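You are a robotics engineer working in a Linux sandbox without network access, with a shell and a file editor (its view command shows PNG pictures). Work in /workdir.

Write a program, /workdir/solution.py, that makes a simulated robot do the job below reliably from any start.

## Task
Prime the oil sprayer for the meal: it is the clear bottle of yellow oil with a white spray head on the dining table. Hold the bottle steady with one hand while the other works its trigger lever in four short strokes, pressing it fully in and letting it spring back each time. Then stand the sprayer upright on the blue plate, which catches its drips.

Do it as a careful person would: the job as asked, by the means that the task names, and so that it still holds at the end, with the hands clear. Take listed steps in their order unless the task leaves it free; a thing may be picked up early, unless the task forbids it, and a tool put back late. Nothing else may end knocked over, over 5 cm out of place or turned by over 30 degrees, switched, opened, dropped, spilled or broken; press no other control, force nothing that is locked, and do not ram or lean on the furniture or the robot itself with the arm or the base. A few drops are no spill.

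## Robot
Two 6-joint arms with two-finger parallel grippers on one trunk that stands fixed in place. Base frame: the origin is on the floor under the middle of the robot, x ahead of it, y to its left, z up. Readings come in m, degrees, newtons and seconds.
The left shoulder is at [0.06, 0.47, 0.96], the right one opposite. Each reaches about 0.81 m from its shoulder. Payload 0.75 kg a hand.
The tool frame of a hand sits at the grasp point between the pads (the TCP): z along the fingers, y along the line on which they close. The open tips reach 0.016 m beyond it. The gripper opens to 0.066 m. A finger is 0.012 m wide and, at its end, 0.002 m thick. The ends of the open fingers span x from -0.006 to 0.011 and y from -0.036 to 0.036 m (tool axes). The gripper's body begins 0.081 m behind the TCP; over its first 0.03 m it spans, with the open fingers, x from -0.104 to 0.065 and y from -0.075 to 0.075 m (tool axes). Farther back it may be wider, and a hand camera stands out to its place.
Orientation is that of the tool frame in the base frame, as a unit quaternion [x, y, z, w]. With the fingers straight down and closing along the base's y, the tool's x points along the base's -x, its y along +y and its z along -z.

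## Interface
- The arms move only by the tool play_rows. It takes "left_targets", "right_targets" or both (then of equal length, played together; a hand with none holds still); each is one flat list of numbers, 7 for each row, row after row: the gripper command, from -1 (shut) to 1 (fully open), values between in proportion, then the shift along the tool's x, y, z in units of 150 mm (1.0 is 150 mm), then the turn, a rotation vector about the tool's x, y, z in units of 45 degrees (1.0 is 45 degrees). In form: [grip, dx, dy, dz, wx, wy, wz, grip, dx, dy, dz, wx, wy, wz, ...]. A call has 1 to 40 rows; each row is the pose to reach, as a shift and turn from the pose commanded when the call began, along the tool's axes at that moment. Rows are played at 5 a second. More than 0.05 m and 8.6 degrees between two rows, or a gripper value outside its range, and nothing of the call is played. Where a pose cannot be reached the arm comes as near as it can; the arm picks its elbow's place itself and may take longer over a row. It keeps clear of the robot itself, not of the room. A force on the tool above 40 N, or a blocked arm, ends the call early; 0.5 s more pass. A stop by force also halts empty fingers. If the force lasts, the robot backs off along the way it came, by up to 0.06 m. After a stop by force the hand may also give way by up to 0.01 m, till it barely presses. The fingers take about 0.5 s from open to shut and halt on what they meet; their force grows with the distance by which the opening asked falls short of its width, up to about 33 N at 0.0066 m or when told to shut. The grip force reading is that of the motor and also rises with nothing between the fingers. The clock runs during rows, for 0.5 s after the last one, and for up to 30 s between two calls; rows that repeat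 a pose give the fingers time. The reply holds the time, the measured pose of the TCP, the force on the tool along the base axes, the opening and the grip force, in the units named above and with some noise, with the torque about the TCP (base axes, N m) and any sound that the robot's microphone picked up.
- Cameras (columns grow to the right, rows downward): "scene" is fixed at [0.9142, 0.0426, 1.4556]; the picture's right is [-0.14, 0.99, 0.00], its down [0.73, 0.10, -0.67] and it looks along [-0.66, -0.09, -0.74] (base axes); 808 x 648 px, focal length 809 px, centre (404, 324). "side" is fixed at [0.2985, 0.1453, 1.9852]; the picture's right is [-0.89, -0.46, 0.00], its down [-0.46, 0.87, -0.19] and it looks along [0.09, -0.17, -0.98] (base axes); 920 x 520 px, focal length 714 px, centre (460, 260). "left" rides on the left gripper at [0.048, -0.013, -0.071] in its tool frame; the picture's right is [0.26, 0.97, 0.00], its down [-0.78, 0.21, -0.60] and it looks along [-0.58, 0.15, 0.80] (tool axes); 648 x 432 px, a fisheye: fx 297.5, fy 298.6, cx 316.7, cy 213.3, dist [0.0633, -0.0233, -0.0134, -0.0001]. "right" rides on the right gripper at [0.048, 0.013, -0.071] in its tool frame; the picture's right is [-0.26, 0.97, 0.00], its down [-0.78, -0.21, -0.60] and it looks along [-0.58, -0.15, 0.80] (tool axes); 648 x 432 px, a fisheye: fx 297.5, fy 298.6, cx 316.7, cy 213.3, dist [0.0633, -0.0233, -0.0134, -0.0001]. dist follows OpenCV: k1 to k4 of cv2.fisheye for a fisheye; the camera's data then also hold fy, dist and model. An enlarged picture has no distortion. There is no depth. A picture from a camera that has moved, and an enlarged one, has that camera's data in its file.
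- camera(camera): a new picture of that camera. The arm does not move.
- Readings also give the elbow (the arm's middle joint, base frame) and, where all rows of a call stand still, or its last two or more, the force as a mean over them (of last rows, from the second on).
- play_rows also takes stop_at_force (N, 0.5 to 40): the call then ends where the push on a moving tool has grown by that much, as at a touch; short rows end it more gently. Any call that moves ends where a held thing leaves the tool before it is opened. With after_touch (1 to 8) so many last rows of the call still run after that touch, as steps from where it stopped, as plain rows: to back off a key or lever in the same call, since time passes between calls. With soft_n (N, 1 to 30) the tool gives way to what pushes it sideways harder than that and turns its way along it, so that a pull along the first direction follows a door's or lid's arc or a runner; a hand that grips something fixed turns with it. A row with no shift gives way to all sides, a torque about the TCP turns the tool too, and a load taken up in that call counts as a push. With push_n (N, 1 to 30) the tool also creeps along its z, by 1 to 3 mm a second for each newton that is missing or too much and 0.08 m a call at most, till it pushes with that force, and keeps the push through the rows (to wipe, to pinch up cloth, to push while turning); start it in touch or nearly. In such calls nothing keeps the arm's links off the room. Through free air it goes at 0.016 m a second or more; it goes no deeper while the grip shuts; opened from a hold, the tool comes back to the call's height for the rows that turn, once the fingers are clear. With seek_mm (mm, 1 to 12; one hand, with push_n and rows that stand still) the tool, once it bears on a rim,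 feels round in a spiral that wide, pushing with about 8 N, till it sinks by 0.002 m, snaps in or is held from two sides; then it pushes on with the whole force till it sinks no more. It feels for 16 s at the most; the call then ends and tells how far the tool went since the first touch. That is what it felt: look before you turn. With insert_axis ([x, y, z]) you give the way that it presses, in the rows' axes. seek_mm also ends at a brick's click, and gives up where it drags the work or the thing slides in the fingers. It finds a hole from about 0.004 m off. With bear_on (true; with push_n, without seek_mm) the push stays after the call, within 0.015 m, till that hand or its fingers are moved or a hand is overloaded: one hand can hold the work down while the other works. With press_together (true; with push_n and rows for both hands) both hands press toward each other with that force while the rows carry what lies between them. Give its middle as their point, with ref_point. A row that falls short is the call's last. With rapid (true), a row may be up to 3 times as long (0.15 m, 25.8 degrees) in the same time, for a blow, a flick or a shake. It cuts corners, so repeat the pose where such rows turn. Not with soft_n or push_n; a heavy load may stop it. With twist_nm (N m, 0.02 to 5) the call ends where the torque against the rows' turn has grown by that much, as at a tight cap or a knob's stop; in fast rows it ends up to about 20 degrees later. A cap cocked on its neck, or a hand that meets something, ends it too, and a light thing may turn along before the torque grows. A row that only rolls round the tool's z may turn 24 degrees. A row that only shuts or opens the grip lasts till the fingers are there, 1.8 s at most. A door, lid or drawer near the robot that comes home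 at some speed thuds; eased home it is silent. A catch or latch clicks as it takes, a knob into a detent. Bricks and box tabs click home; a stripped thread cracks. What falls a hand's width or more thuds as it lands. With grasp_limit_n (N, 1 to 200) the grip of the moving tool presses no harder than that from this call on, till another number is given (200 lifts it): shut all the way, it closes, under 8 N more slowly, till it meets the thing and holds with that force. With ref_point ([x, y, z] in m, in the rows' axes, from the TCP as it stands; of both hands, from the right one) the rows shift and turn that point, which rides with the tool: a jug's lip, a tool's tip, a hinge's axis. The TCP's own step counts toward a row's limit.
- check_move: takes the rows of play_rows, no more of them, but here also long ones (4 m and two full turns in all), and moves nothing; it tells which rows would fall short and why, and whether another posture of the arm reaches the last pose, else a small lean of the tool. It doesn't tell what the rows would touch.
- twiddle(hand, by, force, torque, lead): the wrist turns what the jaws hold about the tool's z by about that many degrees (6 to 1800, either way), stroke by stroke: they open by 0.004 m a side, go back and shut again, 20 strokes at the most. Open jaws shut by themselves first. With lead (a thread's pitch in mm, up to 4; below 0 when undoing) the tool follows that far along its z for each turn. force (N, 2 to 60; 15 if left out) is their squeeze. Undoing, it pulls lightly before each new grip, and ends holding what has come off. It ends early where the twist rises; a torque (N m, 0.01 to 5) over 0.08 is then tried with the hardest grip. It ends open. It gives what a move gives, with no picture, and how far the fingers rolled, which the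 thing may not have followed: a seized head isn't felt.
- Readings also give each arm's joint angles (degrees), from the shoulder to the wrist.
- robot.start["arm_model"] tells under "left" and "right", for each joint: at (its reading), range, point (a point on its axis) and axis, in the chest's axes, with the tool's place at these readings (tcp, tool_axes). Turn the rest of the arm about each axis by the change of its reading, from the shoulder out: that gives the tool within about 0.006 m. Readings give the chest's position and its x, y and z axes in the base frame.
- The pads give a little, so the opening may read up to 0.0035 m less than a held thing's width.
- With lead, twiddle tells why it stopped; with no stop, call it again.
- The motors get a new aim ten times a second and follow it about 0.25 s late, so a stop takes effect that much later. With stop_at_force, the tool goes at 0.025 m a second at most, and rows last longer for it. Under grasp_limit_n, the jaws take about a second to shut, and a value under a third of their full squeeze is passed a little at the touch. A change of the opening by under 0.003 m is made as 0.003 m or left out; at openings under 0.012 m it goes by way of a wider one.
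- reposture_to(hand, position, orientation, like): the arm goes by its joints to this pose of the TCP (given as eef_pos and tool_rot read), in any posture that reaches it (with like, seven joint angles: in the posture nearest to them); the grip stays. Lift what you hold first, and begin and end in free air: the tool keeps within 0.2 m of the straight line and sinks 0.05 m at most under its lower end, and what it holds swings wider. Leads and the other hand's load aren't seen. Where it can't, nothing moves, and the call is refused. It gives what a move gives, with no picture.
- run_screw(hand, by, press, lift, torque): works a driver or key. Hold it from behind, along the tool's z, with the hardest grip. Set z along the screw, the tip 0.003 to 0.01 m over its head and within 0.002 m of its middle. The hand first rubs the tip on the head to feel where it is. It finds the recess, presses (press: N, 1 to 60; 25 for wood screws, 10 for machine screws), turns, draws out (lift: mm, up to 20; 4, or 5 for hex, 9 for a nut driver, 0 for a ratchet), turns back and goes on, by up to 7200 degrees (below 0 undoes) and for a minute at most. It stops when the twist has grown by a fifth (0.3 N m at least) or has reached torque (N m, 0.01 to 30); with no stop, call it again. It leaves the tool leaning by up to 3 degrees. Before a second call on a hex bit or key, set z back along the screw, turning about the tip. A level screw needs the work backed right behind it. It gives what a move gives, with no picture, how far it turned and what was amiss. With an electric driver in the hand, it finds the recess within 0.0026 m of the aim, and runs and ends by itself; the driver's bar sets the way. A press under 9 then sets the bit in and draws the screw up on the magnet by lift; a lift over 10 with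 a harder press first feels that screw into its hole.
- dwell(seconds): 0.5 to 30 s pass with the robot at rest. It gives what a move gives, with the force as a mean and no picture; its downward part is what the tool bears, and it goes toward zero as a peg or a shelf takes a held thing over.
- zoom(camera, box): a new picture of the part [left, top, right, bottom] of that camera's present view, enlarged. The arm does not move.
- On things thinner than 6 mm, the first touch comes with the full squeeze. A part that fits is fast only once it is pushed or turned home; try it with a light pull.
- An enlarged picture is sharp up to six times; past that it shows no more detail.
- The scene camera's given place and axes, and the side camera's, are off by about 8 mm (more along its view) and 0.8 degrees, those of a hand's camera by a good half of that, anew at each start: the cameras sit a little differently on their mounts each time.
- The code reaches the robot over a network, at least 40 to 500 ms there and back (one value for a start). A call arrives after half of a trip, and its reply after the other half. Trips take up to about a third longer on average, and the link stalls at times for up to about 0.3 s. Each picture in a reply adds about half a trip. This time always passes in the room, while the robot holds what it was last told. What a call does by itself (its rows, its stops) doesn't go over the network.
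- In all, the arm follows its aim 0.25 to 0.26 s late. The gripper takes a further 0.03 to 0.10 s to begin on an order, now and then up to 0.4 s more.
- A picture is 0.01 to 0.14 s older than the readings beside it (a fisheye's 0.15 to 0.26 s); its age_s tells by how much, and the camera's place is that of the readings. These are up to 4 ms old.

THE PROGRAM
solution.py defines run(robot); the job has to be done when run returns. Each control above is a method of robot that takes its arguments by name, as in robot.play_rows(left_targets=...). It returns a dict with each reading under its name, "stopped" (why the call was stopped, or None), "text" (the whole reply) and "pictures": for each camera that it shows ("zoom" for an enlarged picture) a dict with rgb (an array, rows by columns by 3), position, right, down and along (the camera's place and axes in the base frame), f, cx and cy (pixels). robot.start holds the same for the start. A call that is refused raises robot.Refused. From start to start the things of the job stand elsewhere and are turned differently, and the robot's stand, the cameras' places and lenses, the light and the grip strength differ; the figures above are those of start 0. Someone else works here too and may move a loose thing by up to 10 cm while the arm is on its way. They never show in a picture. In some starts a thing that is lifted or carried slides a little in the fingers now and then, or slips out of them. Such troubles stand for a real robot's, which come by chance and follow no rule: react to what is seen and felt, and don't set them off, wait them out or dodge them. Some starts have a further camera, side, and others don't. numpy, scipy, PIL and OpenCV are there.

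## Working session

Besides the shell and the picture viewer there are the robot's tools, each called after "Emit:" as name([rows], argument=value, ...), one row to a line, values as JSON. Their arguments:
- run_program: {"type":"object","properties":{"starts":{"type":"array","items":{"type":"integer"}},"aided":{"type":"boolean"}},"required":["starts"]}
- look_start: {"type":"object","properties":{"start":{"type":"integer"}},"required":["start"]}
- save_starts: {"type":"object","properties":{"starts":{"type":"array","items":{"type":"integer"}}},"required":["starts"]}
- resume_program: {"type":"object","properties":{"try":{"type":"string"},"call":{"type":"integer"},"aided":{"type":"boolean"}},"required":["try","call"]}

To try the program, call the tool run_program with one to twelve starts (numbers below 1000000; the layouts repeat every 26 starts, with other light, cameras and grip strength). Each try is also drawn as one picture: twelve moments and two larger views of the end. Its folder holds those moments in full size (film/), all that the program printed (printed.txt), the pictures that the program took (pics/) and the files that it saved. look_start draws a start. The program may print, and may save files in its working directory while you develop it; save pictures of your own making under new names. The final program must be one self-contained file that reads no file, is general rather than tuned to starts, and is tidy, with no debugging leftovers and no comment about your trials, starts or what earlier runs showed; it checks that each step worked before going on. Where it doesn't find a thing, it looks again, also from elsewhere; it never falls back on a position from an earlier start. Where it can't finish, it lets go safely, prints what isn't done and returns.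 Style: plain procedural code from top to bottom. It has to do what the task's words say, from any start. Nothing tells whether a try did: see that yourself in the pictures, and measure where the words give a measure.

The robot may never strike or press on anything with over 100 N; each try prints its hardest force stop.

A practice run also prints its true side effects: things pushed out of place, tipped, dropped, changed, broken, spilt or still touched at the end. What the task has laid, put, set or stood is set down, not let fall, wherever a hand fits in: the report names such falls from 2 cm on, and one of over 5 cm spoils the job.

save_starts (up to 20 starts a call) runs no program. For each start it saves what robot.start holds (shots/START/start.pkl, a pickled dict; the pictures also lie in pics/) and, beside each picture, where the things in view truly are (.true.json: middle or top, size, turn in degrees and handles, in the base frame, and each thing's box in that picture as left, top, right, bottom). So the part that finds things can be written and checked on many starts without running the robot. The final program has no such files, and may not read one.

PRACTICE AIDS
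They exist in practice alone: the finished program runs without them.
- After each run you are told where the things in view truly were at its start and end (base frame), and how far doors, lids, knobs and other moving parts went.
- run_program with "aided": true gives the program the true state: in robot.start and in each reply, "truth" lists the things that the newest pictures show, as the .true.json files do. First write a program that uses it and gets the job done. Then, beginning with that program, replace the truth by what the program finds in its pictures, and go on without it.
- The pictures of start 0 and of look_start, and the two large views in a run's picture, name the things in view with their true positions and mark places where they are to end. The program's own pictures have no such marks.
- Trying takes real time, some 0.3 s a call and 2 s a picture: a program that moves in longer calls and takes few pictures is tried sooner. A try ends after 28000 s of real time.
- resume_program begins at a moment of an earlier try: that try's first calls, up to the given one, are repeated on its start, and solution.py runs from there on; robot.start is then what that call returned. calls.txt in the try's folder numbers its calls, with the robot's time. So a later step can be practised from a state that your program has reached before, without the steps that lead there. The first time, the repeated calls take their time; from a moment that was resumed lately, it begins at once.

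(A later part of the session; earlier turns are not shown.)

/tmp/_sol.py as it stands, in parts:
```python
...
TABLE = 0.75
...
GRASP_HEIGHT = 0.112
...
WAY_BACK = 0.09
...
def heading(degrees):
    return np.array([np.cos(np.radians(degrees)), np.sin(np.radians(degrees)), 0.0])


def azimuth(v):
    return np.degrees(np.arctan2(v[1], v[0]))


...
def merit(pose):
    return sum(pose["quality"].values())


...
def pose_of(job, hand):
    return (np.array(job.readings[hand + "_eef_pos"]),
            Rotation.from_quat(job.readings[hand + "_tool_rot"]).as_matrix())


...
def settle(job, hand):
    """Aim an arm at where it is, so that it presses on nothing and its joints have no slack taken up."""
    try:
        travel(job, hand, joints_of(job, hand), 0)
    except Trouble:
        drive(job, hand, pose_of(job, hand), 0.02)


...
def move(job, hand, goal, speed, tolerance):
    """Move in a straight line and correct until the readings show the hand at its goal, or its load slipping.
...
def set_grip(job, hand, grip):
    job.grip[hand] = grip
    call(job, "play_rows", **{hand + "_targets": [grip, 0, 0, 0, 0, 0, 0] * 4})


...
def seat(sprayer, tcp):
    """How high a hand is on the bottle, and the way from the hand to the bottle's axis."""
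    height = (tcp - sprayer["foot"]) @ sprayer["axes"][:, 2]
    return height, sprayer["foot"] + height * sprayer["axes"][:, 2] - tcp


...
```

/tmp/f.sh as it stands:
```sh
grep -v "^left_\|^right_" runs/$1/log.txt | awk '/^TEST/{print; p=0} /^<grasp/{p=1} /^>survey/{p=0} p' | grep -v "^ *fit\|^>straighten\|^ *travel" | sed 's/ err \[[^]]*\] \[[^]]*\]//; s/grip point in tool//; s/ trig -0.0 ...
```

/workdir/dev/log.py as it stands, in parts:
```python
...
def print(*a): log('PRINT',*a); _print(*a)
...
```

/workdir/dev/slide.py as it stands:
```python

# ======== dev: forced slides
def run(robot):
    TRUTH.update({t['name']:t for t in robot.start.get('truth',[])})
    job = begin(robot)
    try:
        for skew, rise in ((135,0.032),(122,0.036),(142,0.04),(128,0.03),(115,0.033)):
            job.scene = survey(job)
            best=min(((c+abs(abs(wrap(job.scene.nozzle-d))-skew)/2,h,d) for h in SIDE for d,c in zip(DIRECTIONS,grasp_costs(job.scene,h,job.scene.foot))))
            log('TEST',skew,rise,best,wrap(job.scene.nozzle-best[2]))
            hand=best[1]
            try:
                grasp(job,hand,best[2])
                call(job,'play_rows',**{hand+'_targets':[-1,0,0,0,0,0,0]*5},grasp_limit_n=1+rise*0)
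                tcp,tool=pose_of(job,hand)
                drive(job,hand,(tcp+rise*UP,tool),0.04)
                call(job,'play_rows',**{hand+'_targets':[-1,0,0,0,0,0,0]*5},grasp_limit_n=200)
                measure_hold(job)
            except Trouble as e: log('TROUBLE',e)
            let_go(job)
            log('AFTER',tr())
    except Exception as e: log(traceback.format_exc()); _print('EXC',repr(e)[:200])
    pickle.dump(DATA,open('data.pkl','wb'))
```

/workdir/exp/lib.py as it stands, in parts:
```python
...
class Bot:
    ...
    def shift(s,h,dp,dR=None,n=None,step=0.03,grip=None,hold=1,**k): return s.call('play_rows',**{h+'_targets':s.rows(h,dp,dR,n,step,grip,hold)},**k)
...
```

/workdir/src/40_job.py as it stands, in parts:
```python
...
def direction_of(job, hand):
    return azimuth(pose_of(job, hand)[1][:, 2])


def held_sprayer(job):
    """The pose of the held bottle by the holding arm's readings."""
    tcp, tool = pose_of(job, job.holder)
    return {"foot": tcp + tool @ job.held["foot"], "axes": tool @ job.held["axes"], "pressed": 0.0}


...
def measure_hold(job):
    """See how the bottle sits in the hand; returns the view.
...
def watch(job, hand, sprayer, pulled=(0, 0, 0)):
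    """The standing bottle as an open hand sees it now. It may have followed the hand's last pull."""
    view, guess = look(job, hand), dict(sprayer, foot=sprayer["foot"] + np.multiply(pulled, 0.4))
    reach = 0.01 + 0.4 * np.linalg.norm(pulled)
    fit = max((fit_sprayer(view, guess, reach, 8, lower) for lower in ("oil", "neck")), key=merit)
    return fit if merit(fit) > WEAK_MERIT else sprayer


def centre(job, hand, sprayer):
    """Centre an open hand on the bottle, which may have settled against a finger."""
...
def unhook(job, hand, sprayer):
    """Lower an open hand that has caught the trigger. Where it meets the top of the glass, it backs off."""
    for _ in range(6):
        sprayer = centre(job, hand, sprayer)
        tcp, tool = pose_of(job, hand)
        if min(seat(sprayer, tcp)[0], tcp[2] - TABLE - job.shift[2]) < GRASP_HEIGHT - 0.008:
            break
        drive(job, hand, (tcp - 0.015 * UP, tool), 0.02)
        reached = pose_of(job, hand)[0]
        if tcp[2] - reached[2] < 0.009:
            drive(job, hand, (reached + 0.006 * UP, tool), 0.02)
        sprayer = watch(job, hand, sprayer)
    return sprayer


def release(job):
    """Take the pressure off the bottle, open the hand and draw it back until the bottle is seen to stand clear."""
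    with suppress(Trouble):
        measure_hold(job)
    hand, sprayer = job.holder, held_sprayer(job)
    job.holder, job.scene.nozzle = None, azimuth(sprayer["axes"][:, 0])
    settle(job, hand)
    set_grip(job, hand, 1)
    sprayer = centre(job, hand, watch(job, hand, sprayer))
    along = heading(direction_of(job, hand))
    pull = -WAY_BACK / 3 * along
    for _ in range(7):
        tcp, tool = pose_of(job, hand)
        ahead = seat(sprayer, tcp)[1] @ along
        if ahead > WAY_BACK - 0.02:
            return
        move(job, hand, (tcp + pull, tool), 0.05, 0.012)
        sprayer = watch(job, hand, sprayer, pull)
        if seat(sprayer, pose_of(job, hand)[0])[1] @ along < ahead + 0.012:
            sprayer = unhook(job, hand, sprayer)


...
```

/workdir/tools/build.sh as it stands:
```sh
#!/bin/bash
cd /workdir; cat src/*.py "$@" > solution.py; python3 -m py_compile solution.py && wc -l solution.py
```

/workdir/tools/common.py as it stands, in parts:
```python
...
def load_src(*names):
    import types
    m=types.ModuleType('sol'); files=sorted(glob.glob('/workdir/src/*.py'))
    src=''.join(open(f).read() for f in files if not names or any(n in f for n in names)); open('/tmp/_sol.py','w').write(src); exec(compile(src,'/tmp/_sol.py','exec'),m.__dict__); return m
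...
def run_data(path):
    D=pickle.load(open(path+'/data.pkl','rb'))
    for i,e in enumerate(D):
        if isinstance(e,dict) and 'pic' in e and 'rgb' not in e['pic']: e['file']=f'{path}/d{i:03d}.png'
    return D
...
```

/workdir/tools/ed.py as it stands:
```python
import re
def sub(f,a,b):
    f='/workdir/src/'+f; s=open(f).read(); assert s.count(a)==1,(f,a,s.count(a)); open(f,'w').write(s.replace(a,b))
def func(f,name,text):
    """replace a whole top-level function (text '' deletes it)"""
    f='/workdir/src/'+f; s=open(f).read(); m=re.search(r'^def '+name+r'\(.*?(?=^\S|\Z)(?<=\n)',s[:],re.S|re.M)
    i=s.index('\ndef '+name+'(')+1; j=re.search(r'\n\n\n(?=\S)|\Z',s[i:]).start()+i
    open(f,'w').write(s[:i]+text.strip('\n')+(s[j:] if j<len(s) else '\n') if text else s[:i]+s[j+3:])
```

```bash
cd /workdir; bash /tmp/f.sh 047_start13 | tail -50
```

```text
AFTER [true (0.529,-0.024,0.750) nz -114 tilt 0]
TEST 122 0.036 (np.float64(3.722326652421593), 'right', np.int64(5)) -121
<grasp  [ 2.7 -0.2  1. ] axis [-55.5  -0.5 -14.2] nozzle -120.1 shift [-0.033 -0.002  0.009] [true (0.530,-0.026,0.750) nz -115 tilt 0]
drive r [ 0.516 -0.028  0.904] F[ 0  0 -5] o0.0588 t122.0 [true (0.525,-0.026,0.771) nz -114 tilt 14]
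hold  [ 4.4 -0.6  1. ] axis [-50.6  -0.1 -27. ] nozzle -117.9 z0.783 [true (0.525,-0.026,0.771) nz -114 tilt 14]
  hold  [ 4.3 -0.8  1. ] axis [-50.6  -0.3 -27. ] nozzle -117.8 z0.783 [true (0.525,-0.026,0.771) nz -114 tilt 14]
  drive r [ 0.542 -0.029  0.904] F[ 0  0 -6] o0.0585 t130.1 [true (0.551,-0.023,0.783) nz -114 tilt 3]
  hold  [ 4.  -0.8  0.7] axis [-50.7  -0.5 -26.7] nozzle -117.8 z0.779 [true (0.551,-0.023,0.783) nz -114 tilt 3]
>set_down #66
  drive r [ 0.543 -0.03   0.9  ] F[ -8 -11  -3] o0.0585 t133.5 [true (0.552,-0.024,0.778) nz -114 tilt 3]
  drive r [ 0.544 -0.03   0.888] F[-10 -13  -4] o0.0585 t136.3 [true (0.552,-0.024,0.766) nz -114 tilt 3]
  drive r [ 0.544 -0.029  0.881] F[-1 -3 -4] o0.0585 t138.8 [true (0.552,-0.024,0.758) nz -114 tilt 3]
  drive r [ 0.544 -0.029  0.872] F[ 4  7 -6] o0.0585 t141.5 [true (0.553,-0.024,0.749) nz -114 tilt 3]
  drive r [ 0.545 -0.028  0.872] F[ 6  9 -1] o0.0585 t144.4 [true (0.554,-0.023,0.749) nz -114 tilt 3]
>release #71
  hold  [ 4.3 -0.5  0.3] axis [-51.   -0.3 -26.1] nozzle -118.0 z0.747 [true (0.554,-0.023,0.749) nz -114 tilt 3]
  set_grip r [ 0.545 -0.027  0.872] F[-3 -5  0] o0.066 [true (0.558,-0.019,0.750) nz -113 tilt 0]
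  drive r [ 0.545 -0.025  0.87 ] F[ 1  0 -1] o0.066 t151.9 [true (0.558,-0.020,0.750) nz -113 tilt 0]
  drive r [ 0.515 -0.028  0.865] F[ 3  6 -4] o0.066 t155.6 [true (0.558,-0.020,0.750) nz -113 tilt 0]
  drive r [ 0.486 -0.03   0.862] F[ 3  4 -4] o0.066 t159.3 [true (0.558,-0.020,0.750) nz -113 tilt 0]
  drive r [ 0.456 -0.033  0.863] F[ 3  7 -4] o0.066 t163.1 [true (0.558,-0.020,0.750) nz -113 tilt 0]
>rise #83 right
<rise [true (0.558,-0.020,0.750) nz -113 tilt 0]
AFTER [true (0.558,-0.020,0.750) nz -113 tilt 0]
TEST 142 0.04 (np.float64(4.679623814673785), 'right', np.int64(30)) -142
<grasp  [-0.6 -0.4  0.7] axis [-55.3   0.4 -15. ] nozzle -141.3 shift [-0.033  0.008  0.011] [true (0.557,-0.019,0.750) nz -113 tilt 0]
drive r [ 0.544 -0.012  0.907] F[  0   0 -10] o0.0588 t206.6 [true (0.551,-0.020,0.767) nz -112 tilt 20]
hold  [ 6.4 -0.5  1.9] axis [-47.1  -0.2 -32.6] nozzle -136.5 z0.787 [true (0.551,-0.020,0.768) nz -112 tilt 20]
  hold  [ 6.2 -0.3  1.5] axis [-47.4  -0.4 -32.1] nozzle -136.6 z0.787 [true (0.551,-0.020,0.768) nz -112 tilt 20]
  drive r [0.576 0.008 0.918] F[-3 -6 -3] o0.0585 t215.9 [true (0.584,0.010,0.803) nz -110 tilt 9]
  burden 2.197 eased 0.0 shoulder 45.4 -> 45.5
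  hold  [ 5.8 -0.1  1.6] axis [-47.6  -0.2 -31.9] nozzle -136.8 z0.789 [true (0.584,0.010,0.803) nz -110 tilt 9]
>set_down #108
  drive r [0.576 0.007 0.908] F[ 0  1 -4] o0.0585 t219.3 [true (0.584,0.009,0.792) nz -111 tilt 8]
  drive r [0.574 0.009 0.898] F[ -9 -11   1] o0.0585 t221.9 [true (0.583,0.011,0.783) nz -110 tilt 8]
  drive r [0.576 0.009 0.889] F[ 0 -2 -3] o0.0585 t224.4 [true (0.583,0.011,0.773) nz -110 tilt 8]
  drive r [0.575 0.008 0.876] F[-6 -9 -1] o0.0585 t227.0 [true (0.582,0.010,0.759) nz -110 tilt 8]
  drive r [0.576 0.009 0.87 ] F[ 2  4 -5] o0.0585 t229.5 [true (0.582,0.012,0.752) nz -110 tilt 8]
  drive r [0.576 0.009 0.866] F[-2 -2  0] o0.0585 t232.0 [true (0.582,0.012,0.748) nz -110 tilt 7]
  drive r [0.578 0.011 0.867] F[-4 -7  5] o0.0585 t234.7 [true (0.584,0.013,0.748) nz -110 tilt 7]
>release #115
  hold  [ 5.7 -0.5  1.9] axis [-48.4   0.2 -30.6] nozzle -137.4 z0.739 [true (0.584,0.013,0.748) nz -110 tilt 7]
  set_grip r [0.578 0.011 0.867] F[-3 -3  2] o0.066 [true (0.592,0.023,0.750) nz -106 tilt 1]
  drive r [ 0.552 -0.007  0.859] F[-4 -4 -1] o0.066 t242.8 [true (0.594,0.022,0.750) nz -106 tilt 0]
  drive r [ 0.528 -0.023  0.859] F[ 1  1 -3] o0.066 t246.5 [true (0.594,0.022,0.750) nz -106 tilt 0]
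>rise #123 right
<rise [true (0.621,0.114,0.743) nz 93 tilt 98]
AFTER [true (0.621,0.114,0.743) nz 93 tilt 98]
TEST 128 0.03 (np.float64(45.99600683355767), 'left', np.int64(-20)) -100
TEST 115 0.033 (np.float64(35.73817945300318), 'left', np.int64(-20)) -108
```

```bash
cd /workdir; bash /tmp/f.sh 047_start18 | tail -70
```

```text
>set_down #65
  drive r [ 0.473 -0.122  0.916] F[ -7 -15  -2] o0.0565 t111.7 [true (0.476,-0.121,0.777) nz 86 tilt 1]
  drive r [ 0.474 -0.122  0.904] F[-2 -1 -4] o0.0565 t113.6 [true (0.476,-0.122,0.764) nz 86 tilt 1]
  drive r [ 0.474 -0.12   0.895] F[ 3  5 -6] o0.0565 t115.6 [true (0.477,-0.120,0.755) nz 87 tilt 2]
  drive r [ 0.473 -0.121  0.889] F[ -6 -12   0] o0.0565 t117.6 [true (0.476,-0.121,0.750) nz 86 tilt 1]
  drive r [ 0.474 -0.12   0.889] F[-4 -6  6] o0.0565 t119.8 [true (0.477,-0.121,0.750) nz 87 tilt 1]
  drive r [ 0.477 -0.118  0.888] F[ 2 10 12] o0.0563 t122.6 [true (0.479,-0.118,0.750) nz 85 tilt 1]
>release #71
  hold  [27.2  1.   1.5] axis [-55.8   0.4 -13.1] nozzle 118.2 z0.746 [true (0.479,-0.118,0.750) nz 85 tilt 1]
  set_grip r [ 0.476 -0.118  0.887] F[-4 -5  1] o0.0661 [true (0.477,-0.117,0.750) nz 82 tilt 0]
  drive r [ 0.45  -0.103  0.887] F[ 2  8 -2] o0.0661 t129.4 [true (0.477,-0.117,0.750) nz 82 tilt 0]
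  drive r [ 0.425 -0.089  0.887] F[ -4 -13   0] o0.0661 t132.5 [true (0.477,-0.117,0.750) nz 82 tilt 0]
  drive r [ 0.4   -0.074  0.887] F[ 2  5 -1] o0.0661 t135.6 [true (0.477,-0.117,0.750) nz 82 tilt 0]
>rise #81 right
<rise [true (0.477,-0.117,0.750) nz 82 tilt 0]
AFTER [true (0.477,-0.117,0.750) nz 82 tilt 0]
TEST 142 0.04 (np.float64(7.843890665376996), 'left', np.int64(-60)) 144
<grasp  [-3.9  0.4  0.4] axis [-55.1  -0.1 -15.7] nozzle 139.0 shift [ 0.017 -0.01   0.001] [true (0.476,-0.117,0.750) nz 82 tilt 0]
STOPPED play_rows stopped in row 6 (left hand): the force on the tool passed its limit at 40 N (the readings are from after the stop); the commanded p
drive l [ 0.465 -0.115  0.862] F[1 0 2] o0.059 t167.5 [true (0.473,-0.110,0.748) nz 83 tilt 6]
hold  [-2.5  0.   1.3] axis [-53.5  -0.3 -20.5] nozzle 138.2 z0.752 [true (0.474,-0.110,0.748) nz 83 tilt 6]
  hold  [-2.5 -0.   1.3] axis [-53.5  -0.3 -20.5] nozzle 138.2 z0.752 [true (0.474,-0.110,0.748) nz 83 tilt 6]
>set_down #103
  drive l [ 0.468 -0.118  0.862] F[  8 -10   1] o0.0585 t172.3 [true (0.475,-0.113,0.749) nz 82 tilt 4]
  drive l [ 0.468 -0.119  0.861] F[-6  8  8] o0.0585 t175.1 [true (0.477,-0.115,0.749) nz 83 tilt 3]
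>release #105
  hold  [-2.7  0.   1.8] axis [-54.7  -0.3 -16.9] nozzle 138.9 z0.751 [true (0.477,-0.115,0.749) nz 83 tilt 3]
  set_grip l [ 0.468 -0.119  0.861] F[ 0  0 -1] o0.0661 [true (0.481,-0.122,0.750) nz 83 tilt 1]
  drive l [ 0.451 -0.093  0.854] F[ 3 -7 -4] o0.0661 t181.2 [true (0.480,-0.121,0.750) nz 83 tilt 0]
  drive l [ 0.436 -0.067  0.852] F[-2  4 -2] o0.0661 t184.4 [true (0.480,-0.121,0.750) nz 83 tilt 0]
  drive l [ 0.42  -0.044  0.853] F[-1  0 -5] o0.0661 t187.7 [true (0.480,-0.121,0.750) nz 83 tilt 0]
>rise #115 left
<rise [true (0.480,-0.121,0.750) nz 83 tilt 0]
AFTER [true (0.480,-0.121,0.750) nz 83 tilt 0]
TEST 128 0.03 (np.float64(5.719727702655642), 'right', np.int64(-35)) 119
<grasp  [-1.   0.1 -0.9] axis [-55.2  -0.1 -15.3] nozzle 118.3 shift [ 0.022 -0.002  0.003] [true (0.479,-0.122,0.750) nz 83 tilt 0]
drive r [ 0.474 -0.12   0.889] F[-2 -5 -1] o0.0571 t228.9 [true (0.477,-0.120,0.751) nz 80 tilt 4]
hold  [21.1 -2.7 10. ] axis [-53.5   1.2 -20.6] nozzle 117.2 z0.753 [true (0.477,-0.120,0.751) nz 80 tilt 4]
  hold  [21.  -3.3 11.2] axis [-53.2   1.6 -21.3] nozzle 117.0 z0.752 [true (0.478,-0.120,0.752) nz 80 tilt 4]
  drive r [ 0.485 -0.132  0.905] F[ 9 14 -9] o0.0565 t236.6 [true (0.487,-0.131,0.768) nz 81 tilt 3]
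>set_down #144
  drive r [ 0.484 -0.134  0.898] F[-4 -4 -4] o0.0565 t240.3 [true (0.486,-0.132,0.761) nz 80 tilt 4]
  drive r [ 0.487 -0.13   0.892] F[ 0  3 -4] o0.0565 t242.4 [true (0.488,-0.129,0.755) nz 81 tilt 4]
  drive r [ 0.486 -0.131  0.887] F[ 5 10 -1] o0.0565 t245.0 [true (0.488,-0.129,0.749) nz 81 tilt 4]
  drive r [ 0.488 -0.129  0.886] F[ 2 10  9] o0.0563 t247.8 [true (0.489,-0.127,0.749) nz 81 tilt 3]
>release #148
  hold  [17.8 -6.  15.4] axis [-52.6   3.1 -22.4] nozzle 116.3 z0.749 [true (0.489,-0.127,0.749) nz 81 tilt 3]
  set_grip r [ 0.487 -0.128  0.885] F[-4 -5  0] o0.0661 [true (0.488,-0.125,0.750) nz 78 tilt 2]
  drive r [ 0.485 -0.131  0.882] F[ 5 12 -4] o0.0661 t254.8 [true (0.487,-0.124,0.750) nz 77 tilt 1]
  drive r [ 0.482 -0.136  0.881] F[ 7 10 -3] o0.0661 t257.4 [true (0.484,-0.129,0.749) nz 77 tilt 4]
  drive r [ 0.458 -0.12   0.881] F[ 4  7 -1] o0.0661 t260.4 [true (0.466,-0.120,0.749) nz 79 tilt 10]
  drive r [ 0.432 -0.105  0.881] F[ 5  7 -3] o0.0661 t263.4 [true (0.492,-0.121,0.750) nz 80 tilt 2]
>rise #160 right
<rise [true (0.488,-0.119,0.750) nz 80 tilt 0]
AFTER [true (0.488,-0.119,0.750) nz 80 tilt 0]
TEST 115 0.033 (np.float64(1.3127832587569472), 'right', np.int64(-35)) 115
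<grasp  [ 0.8 -0.   1.3] axis [-55.4  -0.8 -14.6] nozzle 114.7 shift [ 0.022 -0.003  0.003] [true (0.487,-0.121,0.750) nz 79 tilt 0]
drive r [ 0.481 -0.119  0.898] F[ -5 -10  -6] o0.0562 t301.8 [true (0.480,-0.115,0.748) nz 66 tilt 8]
TROUBLE the bottle is not seen between the fingers
>set_down #184
  drive r [ 0.482 -0.117  0.898] F[ 4  9 -2] o0.0554 t308.2 [true (0.481,-0.113,0.748) nz 66 tilt 9]
  drive r [ 0.484 -0.118  0.898] F[3 4 5] o0.0554 t310.8 [true (0.483,-0.113,0.748) nz 66 tilt 9]
>release #186
  set_grip r [ 0.484 -0.118  0.897] F[ 0 -1  0] o0.0661 [true (0.487,-0.111,0.749) nz 66 tilt 6]
  drive r [ 0.461 -0.1    0.898] F[ 6 10 -2] o0.0661 t317.4 [true (0.471,-0.099,0.748) nz 67 tilt 13]
  drive r [ 0.435 -0.084  0.895] F[ 2  4 -2] o0.0661 t320.5 [true (0.442,-0.088,0.746) nz 54 tilt 28]
  drive r [ 0.409 -0.067  0.894] F[ 3  9 -2] o0.0661 t323.6 [true (0.428,-0.079,0.745) nz 51 tilt 36]
>rise #196 right
<rise [true (0.349,0.010,0.612) nz 91 tilt 170]
AFTER [true (0.349,0.010,0.612) nz 91 tilt 170]
```

```bash
cd /workdir; grep -n -A40 "^TEST 115" runs/047_start18/log.txt | grep -v "^.*left_\|right_" | tail -5 | cut -c1-200; awk '/^TEST 115/{p=1} p' runs/047_start18/log.txt | awk '/^<grasp/{p=1} p' | cut -c1-200 | head -50; cat tools/hv.py | head -30; cat tools/mont.py
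```

```text
334-  fit [81] foot [ 0.5042 -0.1144  0.7698] lean [-8.  -7.5] nz 80.9 q [0.29, 0.33, 0.76]
335-  fit [81] foot [ 0.4953 -0.0937  0.762 ] lean [-7.  -9.9] nz 81.0 q [0.31, 0.36, 0.73]
336-  fit [81] foot [ 0.4991 -0.1014  0.7582] lean [-9.8 -4.5] nz 80.5 q [0.52, 0.27, 0.54]
337-  travel r [ 0.484 -0.118  0.898] F[-1 -2  1] o0.0554 err [ 0.  -0.   0.1] q[60.3, 52.2, 0.0, 68.5, 103.8, -87.1, -55.9] t312.9
338-  set_grip r [ 0.484 -0.118  0.897] F[ 0 -1  0] o0.0661 [true (0.487,-0.111,0.749) nz 66 tilt 6 trig -0.0]
<grasp grip point in tool [ 0.8 -0.   1.3] axis [-55.4  -0.8 -14.6] nozzle 114.7 shift [ 0.022 -0.003  0.003] [true (0.487,-0.121,0.750) nz 79 tilt 0 trig -0.0]
drive r [ 0.481 -0.119  0.898] F[ -5 -10  -6] o0.0562 err [-0.1 -0.2 -1.4] [0.  0.2 0. ] t301.8 [true (0.480,-0.115,0.748) nz 66 tilt 8 trig -0.0]
fit [79] foot [ 0.5007 -0.1169  0.77  ] lean [-7.7 -6.7] nz 80.4 q [0.3, 0.33, 0.66]
fit [79] foot [ 0.5174 -0.1416  0.7534] lean [-14.6   5.9] nz 79.1 q [0.18, 0.25, 0.7]
fit [79] foot [ 0.4962 -0.1059  0.7584] lean [-9.8 -3. ] nz 80.0 q [0.56, 0.27, 0.56]
TROUBLE the bottle is not seen between the fingers
>straighten #183
  fit [80] foot [ 0.4921 -0.0978  0.762 ] lean [-6.8 -8.6] nz 80.6 q [0.3, 0.37, 0.67]
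  fit [80] foot [ 0.4952 -0.0815  0.7541] lean [ -2.7 -19.3] nz 80.0 q [0.14, 0.25, 0.75]
  fit [80] foot [ 0.4961 -0.1057  0.7584] lean [-9.8 -3. ] nz 80.0 q [0.55, 0.27, 0.56]
>set_down #184
  drive r [ 0.482 -0.117  0.898] F[ 4  9 -2] o0.0554 err [0.9 1.6 9.7] [ 0.5 -0.5  0.1] t308.2 [true (0.481,-0.113,0.748) nz 66 tilt 9 trig -0.0]
  drive r [ 0.484 -0.118  0.898] F[3 4 5] o0.0554 err [ 2.8  1.  19.6] [ 0.6 -1.5  0.2] t310.8 [true (0.483,-0.113,0.748) nz 66 tilt 9 trig -0.0]
>release #186
  fit [81] foot [ 0.5042 -0.1144  0.7698] lean [-8.  -7.5] nz 80.9 q [0.29, 0.33, 0.76]
  fit [81] foot [ 0.4953 -0.0937  0.762 ] lean [-7.  -9.9] nz 81.0 q [0.31, 0.36, 0.73]
  fit [81] foot [ 0.4991 -0.1014  0.7582] lean [-9.8 -4.5] nz 80.5 q [0.52, 0.27, 0.54]
  travel r [ 0.484 -0.118  0.898] F[-1 -2  1] o0.0554 err [ 0.  -0.   0.1] q[60.3, 52.2, 0.0, 68.5, 103.8, -87.1, -55.9] t312.9
  set_grip r [ 0.484 -0.118  0.897] F[ 0 -1  0] o0.0661 [true (0.487,-0.111,0.749) nz 66 tilt 6 trig -0.0]
  fit [82] foot [ 0.4947 -0.1036  0.7939] lean [-8.  -3.5] nz 80.4 q [0.12, 0.34, 0.43]
  fit [82] foot [ 0.4821 -0.089   0.7935] lean [-4.7 -7.8] nz 80.7 q [0.31, 0.33, 0.47]
  drive r [ 0.461 -0.1    0.898] F[ 6 10 -2] o0.0661 err [1.8 1.  0.9] [ 0.3 -0.3 -0.2] t317.4 [true (0.471,-0.099,0.748) nz 67 tilt 13 trig -0.0]
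  fit [83] foot [ 0.4762 -0.1127  0.7648] lean [2.8 3.4] nz 80.2 q [0.38, 0.07, 0.67]
  fit [83] foot [ 0.4913 -0.0934  0.7682] lean [-10.8  -4.8] nz 80.4 q [0.45, 0.3, 0.51]
  drive r [ 0.435 -0.084  0.895] F[ 2  4 -2] o0.0661 err [-1.2 -0.8 -3.2] [-0.2  0.4  0.1] t320.5 [true (0.442,-0.088,0.746) nz 54 tilt 28 trig -0.0]
  fit [84] foot [ 0.48   -0.1055  0.767 ] lean [ -4.2 -14.6] nz 80.8 q [0.34, 0.12, 0.9]
  fit [84] foot [ 0.4746 -0.1201  0.7899] lean [-13.4  -3.7] nz 80.7 q [0.26, 0.2, 0.3]
  drive r [ 0.409 -0.067  0.894] F[ 3  9 -2] o0.0661 err [-0.5 -0.4 -0.7] [-0.3 -0.   0.1] t323.6 [true (0.428,-0.079,0.745) nz 51 tilt 36 trig -0.0]
  fit [85] foot [ 0.4486 -0.0885  0.7651] lean [ 1.3 -5.3] nz 80.3 q [0.24, 0.15, 0.9]
  fit [85] foot [ 0.4991 -0.0825  0.8009] lean [-6.4  1.9] nz 79.8 q [0.21, 0.14, 0.39]
>rise #196 right
  travel r [ 0.41  -0.065  1.048] F[ 1  0 -7] o0.0661 err [ 0.3  1.  -3.6] q[69.7, 38.9, 0.0, 60.2, 109.1, -95.7, -56.5] t325.6
<rise [true (0.349,0.010,0.612) nz 91 tilt 170 trig -0.0]
AFTER [true (0.349,0.010,0.612) nz 91 tilt 170 trig -0.0]
# hv.py run:idx ... : pictures with the last fit that the program made in them (-r: refit with the present source)
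import sys; sys.path.insert(0,'/workdir/tools')
from common import *
S=load_src(); ims=[]; np.set_printoptions(suppress=True); args=[a for a in sys.argv[1:] if a[0]!='-']
for a in args:
    r,i=a.split(':'); e=run_data('/workdir/runs/'+r)[int(i)]; v=view_of(S,e); f,nz=true_foot(e['truth'])
    F=max(e['fits'],key=lambda F:S.merit(F['result'])) if e.get('fits') else None
    p=S.upright(f,nz) if not F else S.fit_sprayer(v,F['start'],*F['args']) if '-r' in sys.argv else F['result']
    print(a,e['tag'],np.round(p['foot']-f,3),np.round(np.degrees(p['axes'][:2,2]),1),{k:round(float(x),2) for k,x in p.get('quality',{}).items()})
    if '-y' in sys.argv: v=dict(v,rgb=np.repeat(v['yellow'][...,None],3,2))
    im=draw(S,v,p,('oil','head')); 
    if e['cam']=='scene':
        c=np.clip(S.project(v,f+[0,0,.1]).astype(int),[162,108],v['size']-[162,108]); im=cv2.resize(im[c[1]-108:c[1]+108,c[0]-162:c[0]+162],None,fx=2,fy=2)
    cv2.putText(im,a,(5,425),0,.5,(0,255,0),1); ims.append(im)
montage(ims,min(2 if len(ims)<5 else 3,len(ims)),'/tmp/a.png')
import sys; sys.path.insert(0,'/workdir/tools')
from common import *
# usage: mont.py cols width files...
cols=int(sys.argv[1]); w=int(sys.argv[2]); ims=[]
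for f in sys.argv[3:]:
    im=cv2.imread(f); h=int(w*2/3); s=min(w/im.shape[1],h/im.shape[0]); im=cv2.resize(im,None,fx=s,fy=s,interpolation=cv2.INTER_AREA)
    c=np.zeros((h,w,3),np.uint8); c[:min(h,im.shape[0]),:min(w,im.shape[1])]=im[:h,:w]; cv2.putText(c,f.split('/')[-1][:-4],(4,14),0,0.5,(0,0,255),1); ims.append(c)
montage(ims,cols,'/tmp/a.png')
```

```bash
cd /workdir; python tools/mont.py 3 500 runs/047_start18/d07[89].png runs/047_start18/d08[2-5].png
```

```text
(no output)
```

View /tmp/a.png

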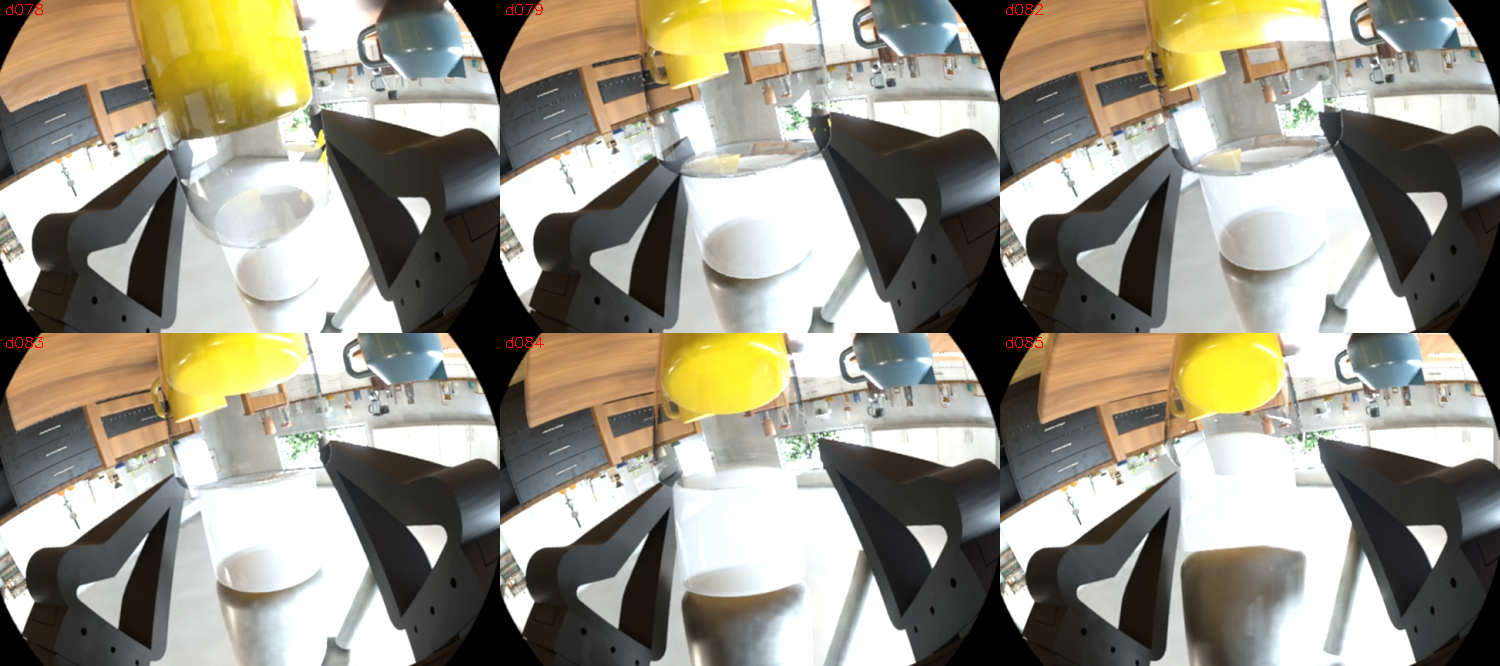

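```bash
cd /workdir; export OMP_NUM_THREADS=1 OPENBLAS_NUM_THREADS=1; cat > /tmp/drift.py <<'E'
import sys; sys.path.insert(0,'/workdir/tools')
from common import *
S=load_src(); np.set_printoptions(suppress=True,linewidth=200)
for r in sorted(glob.glob('/workdir/runs/047_*')):
    D=run_data(r); seq=[]; 
    def flush():
        if len(seq)>1:
            e0,s0=seq[0]; line=''
            for e,s in seq[1:]:
                h=e['cam']; tcp=np.array(e['readings'][h+'_eef_pos']); tool=S.Rotation.from_quat(e['readings'][h+'_tool_rot']).as_matrix(); al=S.heading(S.azimuth(tool[:,2]))
                o=e['truth']['oil sprayer']
                line+=f" | {1e3*S.seat(s,tcp)[1]@al:3.0f} m{1e3*(S.seat(s0,tcp)[1]-S.seat(s,tcp)[1])@al:3.0f} q{S.merit(s):.1f} t{o.get('tilt')}"
            print(r[-7:],line)
        seq.clear()
    for e in D:
        if e['tag'].startswith('release') and e['holder'] is None and e.get('fits'): seq.append((e,max((F['result'] for F in e['fits']),key=S.merit)))
        else: flush()
    flush()
E
python /tmp/drift.py
```

```text
tart112  |  -1 m -0 q2.2 t0 |  27 m  2 q2.5 t0 |  56 m  3 q2.7 t0 |  86 m  2 q2.7 t0
tart112  |  25 m  1 q2.5 t0 |  56 m  0 q2.5 t0 |  83 m  3 q2.6 t0
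tart112  |  25 m  1 q2.2 t0 |  52 m  4 q2.6 t0 |  82 m  5 q2.8 t0
tart112  |  26 m  4 q2.5 t0 |  56 m  3 q2.8 t0 |  84 m  3 q3.0 t0
tart112  |  18 m 10 q2.6 t0 |  44 m 14 q2.2 t0 |  73 m 15 q2.4 t0
start13  |  24 m  1 q2.3 t0 |  51 m  2 q2.4 t0 |  81 m  3 q2.6 t0
start13  |   3 m -0 q2.2 t0 |  32 m  1 q2.5 t0 |  60 m  3 q2.5 t0 |  92 m  0 q2.8 t0
start13  |  45 m -3 q2.6 t0 |  75 m -4 q2.6 t0
start17  |  25 m -1 q2.4 t0 |  53 m -0 q2.6 t0 |  84 m -0 q2.8 t0
start17  |  18 m  6 q2.4 t1 |  44 m  9 q2.4 t0 |  73 m 10 q2.3 t0
start17  |  18 m  2 q2.4 t0 |  48 m  3 q2.3 t0 |  76 m  4 q2.5 t0
start17  | -22 m  1 q2.5 t0 |  12 m -4 q2.2 t0 |  36 m  1 q2.6 t0 |  66 m  0 q2.5 t0 |  96 m -0 q2.7 t0
start17  |  24 m  2 q2.5 t0 |  54 m  1 q2.6 t0 |  86 m -0 q2.8 t0
start18  |  36 m  3 q2.5 t0 |  65 m  4 q2.6 t0 |  94 m  4 q2.8 t0
start18  |  19 m  5 q1.8 t0 |  53 m  0 q2.2 t0 |  82 m  0 q2.5 t0
start18  |  37 m -1 q2.5 t0 |  66 m -0 q2.7 t0 |  94 m -0 q2.7 t0
start18  |  19 m -3 q1.2 t1 |  12 m  4 q1.4 t4 |  56 m-11 q1.6 t10 |  88 m-15 q1.3 t1
start18  |   7 m  5 q1.3 t13 |  60 m-17 q1.4 t28 |  53 m 20 q1.3 t36
_start6  |  15 m -1 q2.3 t0 |  44 m  1 q2.3 t0 |  74 m  1 q2.5 t0
_start6  |  -6 m -1 q2.0 t3 |  -5 m -1 q2.0 t4 |  -5 m -2 q1.8 t5 |  17 m  7 q1.7 t1 |  49 m  5 q2.7 t0 |  79 m  6 q2.4 t0
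_start6  |  -7 m  0 q1.9 t0 |  24 m -0 q2.1 t0 |  51 m  3 q2.5 t0 |  80 m  4 q2.7 t0
_start6  |  29 m  1 q2.5 t0 |  60 m  1 q2.6 t0 |  92 m -0 q2.8 t0
_start6  |  39 m -2 q2.1 t0 |  66 m  1 q2.3 t0 |  95 m  1 q2.6 t0
```

```bash
cd /workdir; cat > /tmp/e.py <<'E'
import sys; sys.path.insert(0,'/workdir/tools')
from ed import *
F='/workdir/src/40_job.py'
sub(F,'''    """The standing bottle as an open hand sees it now. It may have followed the hand's last pull."""''','''    """The standing bottle as an open hand sees it now, or else as it was. It may have followed the hand's last pull."""''')
sub(F,'''        if min(seat(sprayer, tcp)[0], tcp[2] - TABLE - job.shift[2]) < GRASP_HEIGHT - 0.008:''','''        if tcp[2] - job.shift[2] < TABLE + GRASP_HEIGHT - 0.005:''')
sub(F,'''    """Lower an open hand that has caught the trigger. Where it meets the top of the glass, it backs off."""''','''    """Lower an open hand that may have caught the trigger. Where it meets the top of the glass, it backs off."""''')
func(F,'release','''def release(job):
    """Take the pressure off the bottle, open the hand and draw it back until the bottle is seen to stand clear."""
    with suppress(Trouble):
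        measure_hold(job)
    hand, sprayer = job.holder, held_sprayer(job)
    job.holder, job.scene.nozzle = None, azimuth(sprayer["axes"][:, 0])
    settle(job, hand)
    set_grip(job, hand, 1)
    stood = sprayer = centre(job, hand, watch(job, hand, sprayer))
    along = heading(direction_of(job, hand))
    pull = -0.025 * along
    for _ in range(8):
        tcp, tool = pose_of(job, hand)
        if seat(sprayer, tcp)[1] @ along > WAY_BACK - 0.003:
            return
        move(job, hand, (tcp + pull, tool), 0.05, 0.012)
        before, sprayer = sprayer, watch(job, hand, sprayer, pull)
        if sprayer is before or (seat(stood, tcp)[1] - seat(sprayer, tcp)[1]) @ along > 0.012:
            sprayer = unhook(job, hand, sprayer)
''')
E
python /tmp/e.py; tools/build.sh dev/log.py dev/slide.py; sed -n '/^def release/,/^def rise/p' src/40_job.py
```

```text
1624 solution.py
def release(job):
    """Take the pressure off the bottle, open the hand and draw it back until the bottle is seen to stand clear."""
    with suppress(Trouble):
        measure_hold(job)
    hand, sprayer = job.holder, held_sprayer(job)
    job.holder, job.scene.nozzle = None, azimuth(sprayer["axes"][:, 0])
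    settle(job, hand)
    set_grip(job, hand, 1)
    sprayer = centre(job, hand, watch(job, hand, sprayer))
    along = heading(direction_of(job, hand))
    pull = -WAY_BACK / 3 * along
    for _ in range(7):
        tcp, tool = pose_of(job, hand)
        ahead = seat(sprayer, tcp)[1] @ along
        if ahead > WAY_BACK - 0.02:
            return
        move(job, hand, (tcp + pull, tool), 0.05, 0.012)
        sprayer = watch(job, hand, sprayer, pull)
        if seat(sprayer, pose_of(job, hand)[0])[1] @ along < ahead + 0.012:
            sprayer = unhook(job, hand, sprayer)


def rise(job, hand):Traceback (most recent call last):
  File "/tmp/e.py", line 4, in <module>
    sub(F,'''    """The standing bottle as an open hand sees it now. It may have followed the hand's last pull."""''','''    """The standing bottle as an open hand sees it now, or else as it was. It may have followed the hand's last pull."""''')
    ~~~^^^^^^^^^^^^^^^^^^^^^^^^^^^^^^^^^^^^^^^^^^^^^^^^^^^^^^^^^^^^^^^^^^^^^^^^^^^^^^^^^^^^^^^^^^^^^^^^^^^^^^^^^^^^^^^^^^^^^^^^^^^^^^^^^^^^^^^^^^^^^^^^^^^^^^^^^^^^^^^^^^^^^^^^^^^^^^^^^^^^^^^^^^^^^^^^^^^^^^^^^^^^^^^^^^^^^^^^^^^^^^^^^^^^^^^^^^^^^^
  File "/workdir/tools/ed.py", line 3, in sub
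    f='/workdir/src/'+f; s=open(f).read(); assert s.count(a)==1,(f,a,s.count(a)); open(f,'w').write(s.replace(a,b))
                           ~~~~^^^
FileNotFoundError: [Errno 2] No such file or directory: '/workdir/src//workdir/src/40_job.py'
```

Emit:
run_program(starts=[18,13,122,44,39,35], aided=true)

```text
start 18: the program ran to its end; ended at 343 s after 209 calls; force stops 0; side effects: none; picture: runs/048_start18/film.png
truly, at the start (base frame, m): oil sprayer middle [0.468, -0.111, 0.87], turned -94.0 degrees; oil sprayer trigger middle [0.471, -0.073, 0.943], turned to -0.0 degrees (shut 0.0, open 20.0); side plate middle [0.48, 0.164, 0.761], turned -179.0 degrees
truly, at the end (base frame, m): oil sprayer middle [0.472, -0.059, 0.87], turned -79.0 degrees; oil sprayer trigger middle [0.465, -0.022, 0.943], turned to -0.0 degrees (shut 0.0, open 20.0); side plate middle [0.48, 0.164, 0.761], turned -179.0 degrees
truly, parts that move: oil sprayer trigger turns from 0 (shut) to 20 (open) degrees: -0 at the start, -0 to 0.1 on the way, -0 at the end

start 13: the program ran to its end; ended at 430 s after 208 calls; force stops 0; side effects: none; picture: runs/048_start13/film.png
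truly, at the start (base frame, m): oil sprayer middle [0.514, -0.031, 0.87], turned 62.0 degrees; oil sprayer trigger middle [0.497, -0.064, 0.943], turned to -0.0 degrees (shut 0.0, open 20.0); side plate middle [0.49, 0.236, 0.761], turned -7.0 degrees; mug middle [0.624, -0.167, 0.798], turned -110.0 degrees
truly, at the end (base frame, m): oil sprayer middle [0.526, -0.059, 0.87], turned 43.0 degrees; oil sprayer trigger middle [0.499, -0.085, 0.943], turned to -0.0 degrees (shut 0.0, open 20.0); side plate middle [0.49, 0.236, 0.761], turned -7.0 degrees; mug middle [0.624, -0.167, 0.798], turned -110.0 degrees
truly, parts that move: oil sprayer trigger turns from 0 (shut) to 20 (open) degrees: -0 at the start, -0 to 13 on the way, -0 at the end

start 122: the program ran to its end; ended at 374 s after 206 calls; force stops 0; side effects: none; picture: runs/048_start122/film.png
truly, at the start (base frame, m): oil sprayer middle [0.468, -0.111, 0.87], turned -94.0 degrees; oil sprayer trigger middle [0.471, -0.074, 0.943], turned to -0.0 degrees (shut 0.0, open 20.0); side plate middle [0.48, 0.164, 0.761], turned -179.0 degrees
truly, at the end (base frame, m): oil sprayer middle [0.55, -0.156, 0.87], turned -74.0 degrees; oil sprayer trigger middle [0.54, -0.12, 0.943], turned to -0.0 degrees (shut 0.0, open 20.0); side plate middle [0.48, 0.164, 0.761], turned -179.0 degrees; mug middle [0.624, -0.317, 0.798], turned -110.0 degrees
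truly, parts that move: oil sprayer trigger turns from 0 (shut) to 20 (open) degrees: -0 at the start, -0 to 0.7 on the way, -0 at the end

start 44: the program ran to its end; ended at 431 s after 213 calls; force stops 1, the hardest at 40 N; side effects: none; picture: runs/048_start44/film.png
truly, at the start (base frame, m): oil sprayer middle [0.468, -0.111, 0.87], turned -94.0 degrees; oil sprayer trigger middle [0.471, -0.074, 0.943], turned to -0.0 degrees (shut 0.0, open 20.0); side plate middle [0.48, 0.164, 0.761], turned -179.0 degrees
truly, at the end (base frame, m): oil sprayer middle [0.478, -0.113, 0.87], turned -145.0 degrees; oil sprayer trigger middle [0.509, -0.091, 0.943], turned to -0.0 degrees (shut 0.0, open 20.0); side plate middle [0.48, 0.164, 0.761], turned -179.0 degrees; mug middle [0.624, -0.317, 0.798], turned -110.0 degrees
truly, parts that move: oil sprayer trigger turns from 0 (shut) to 20 (open) degrees: -0 at the start, -0 to -0 on the way, -0 at the end

start 39: the program ran to its end; ended at 414 s after 216 calls; force stops 1, the hardest at 40 N; side effects: none; picture: runs/048_start39/film.png
truly, at the start (base frame, m): oil sprayer middle [0.514, -0.031, 0.87], turned 62.0 degrees; oil sprayer trigger middle [0.497, -0.064, 0.943], turned to -0.0 degrees (shut 0.0, open 20.0); side plate middle [0.49, 0.236, 0.761], turned -7.0 degrees
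truly, at the end (base frame, m): oil sprayer middle [0.621, -0.011, 0.87], turned 54.0 degrees; oil sprayer trigger middle [0.599, -0.041, 0.943], turned to -0.0 degrees (shut 0.0, open 20.0); side plate middle [0.49, 0.236, 0.761], turned -7.0 degrees; mug middle [0.624, -0.167, 0.798], turned -110.0 degrees; tea jug middle [0.829, 0.095, 0.807], turned -70.0 degrees
truly, parts that move: oil sprayer trigger turns from 0 (shut) to 20 (open) degrees: -0 at the start, -0 to -0 on the way, -0 at the end

start 35: the program ran to its end; ended at 369 s after 212 calls; force stops 0; side effects: none; picture: runs/048_start35/film.png
truly, at the start (base frame, m): oil sprayer middle [0.462, -0.06, 0.87], turned 112.0 degrees; oil sprayer trigger middle [0.475, -0.094, 0.943], turned to -0.0 degrees (shut 0.0, open 20.0); side plate middle [0.47, 0.115, 0.761], turned 3.0 degrees; mug middle [0.624, -0.267, 0.798], turned -110.0 degrees
truly, at the end (base frame, m): oil sprayer middle [0.541, -0.084, 0.87], turned 92.0 degrees; oil sprayer trigger middle [0.543, -0.121, 0.943], turned to -0.0 degrees (shut 0.0, open 20.0); side plate middle [0.47, 0.115, 0.761], turned 3.0 degrees; mug middle [0.624, -0.267, 0.798], turned -110.0 degrees
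truly, parts that move: oil sprayer trigger turns from 0 (shut) to 20 (open) degrees: -0 at the start, -0 to 0.9 on the way, -0 at the end
```

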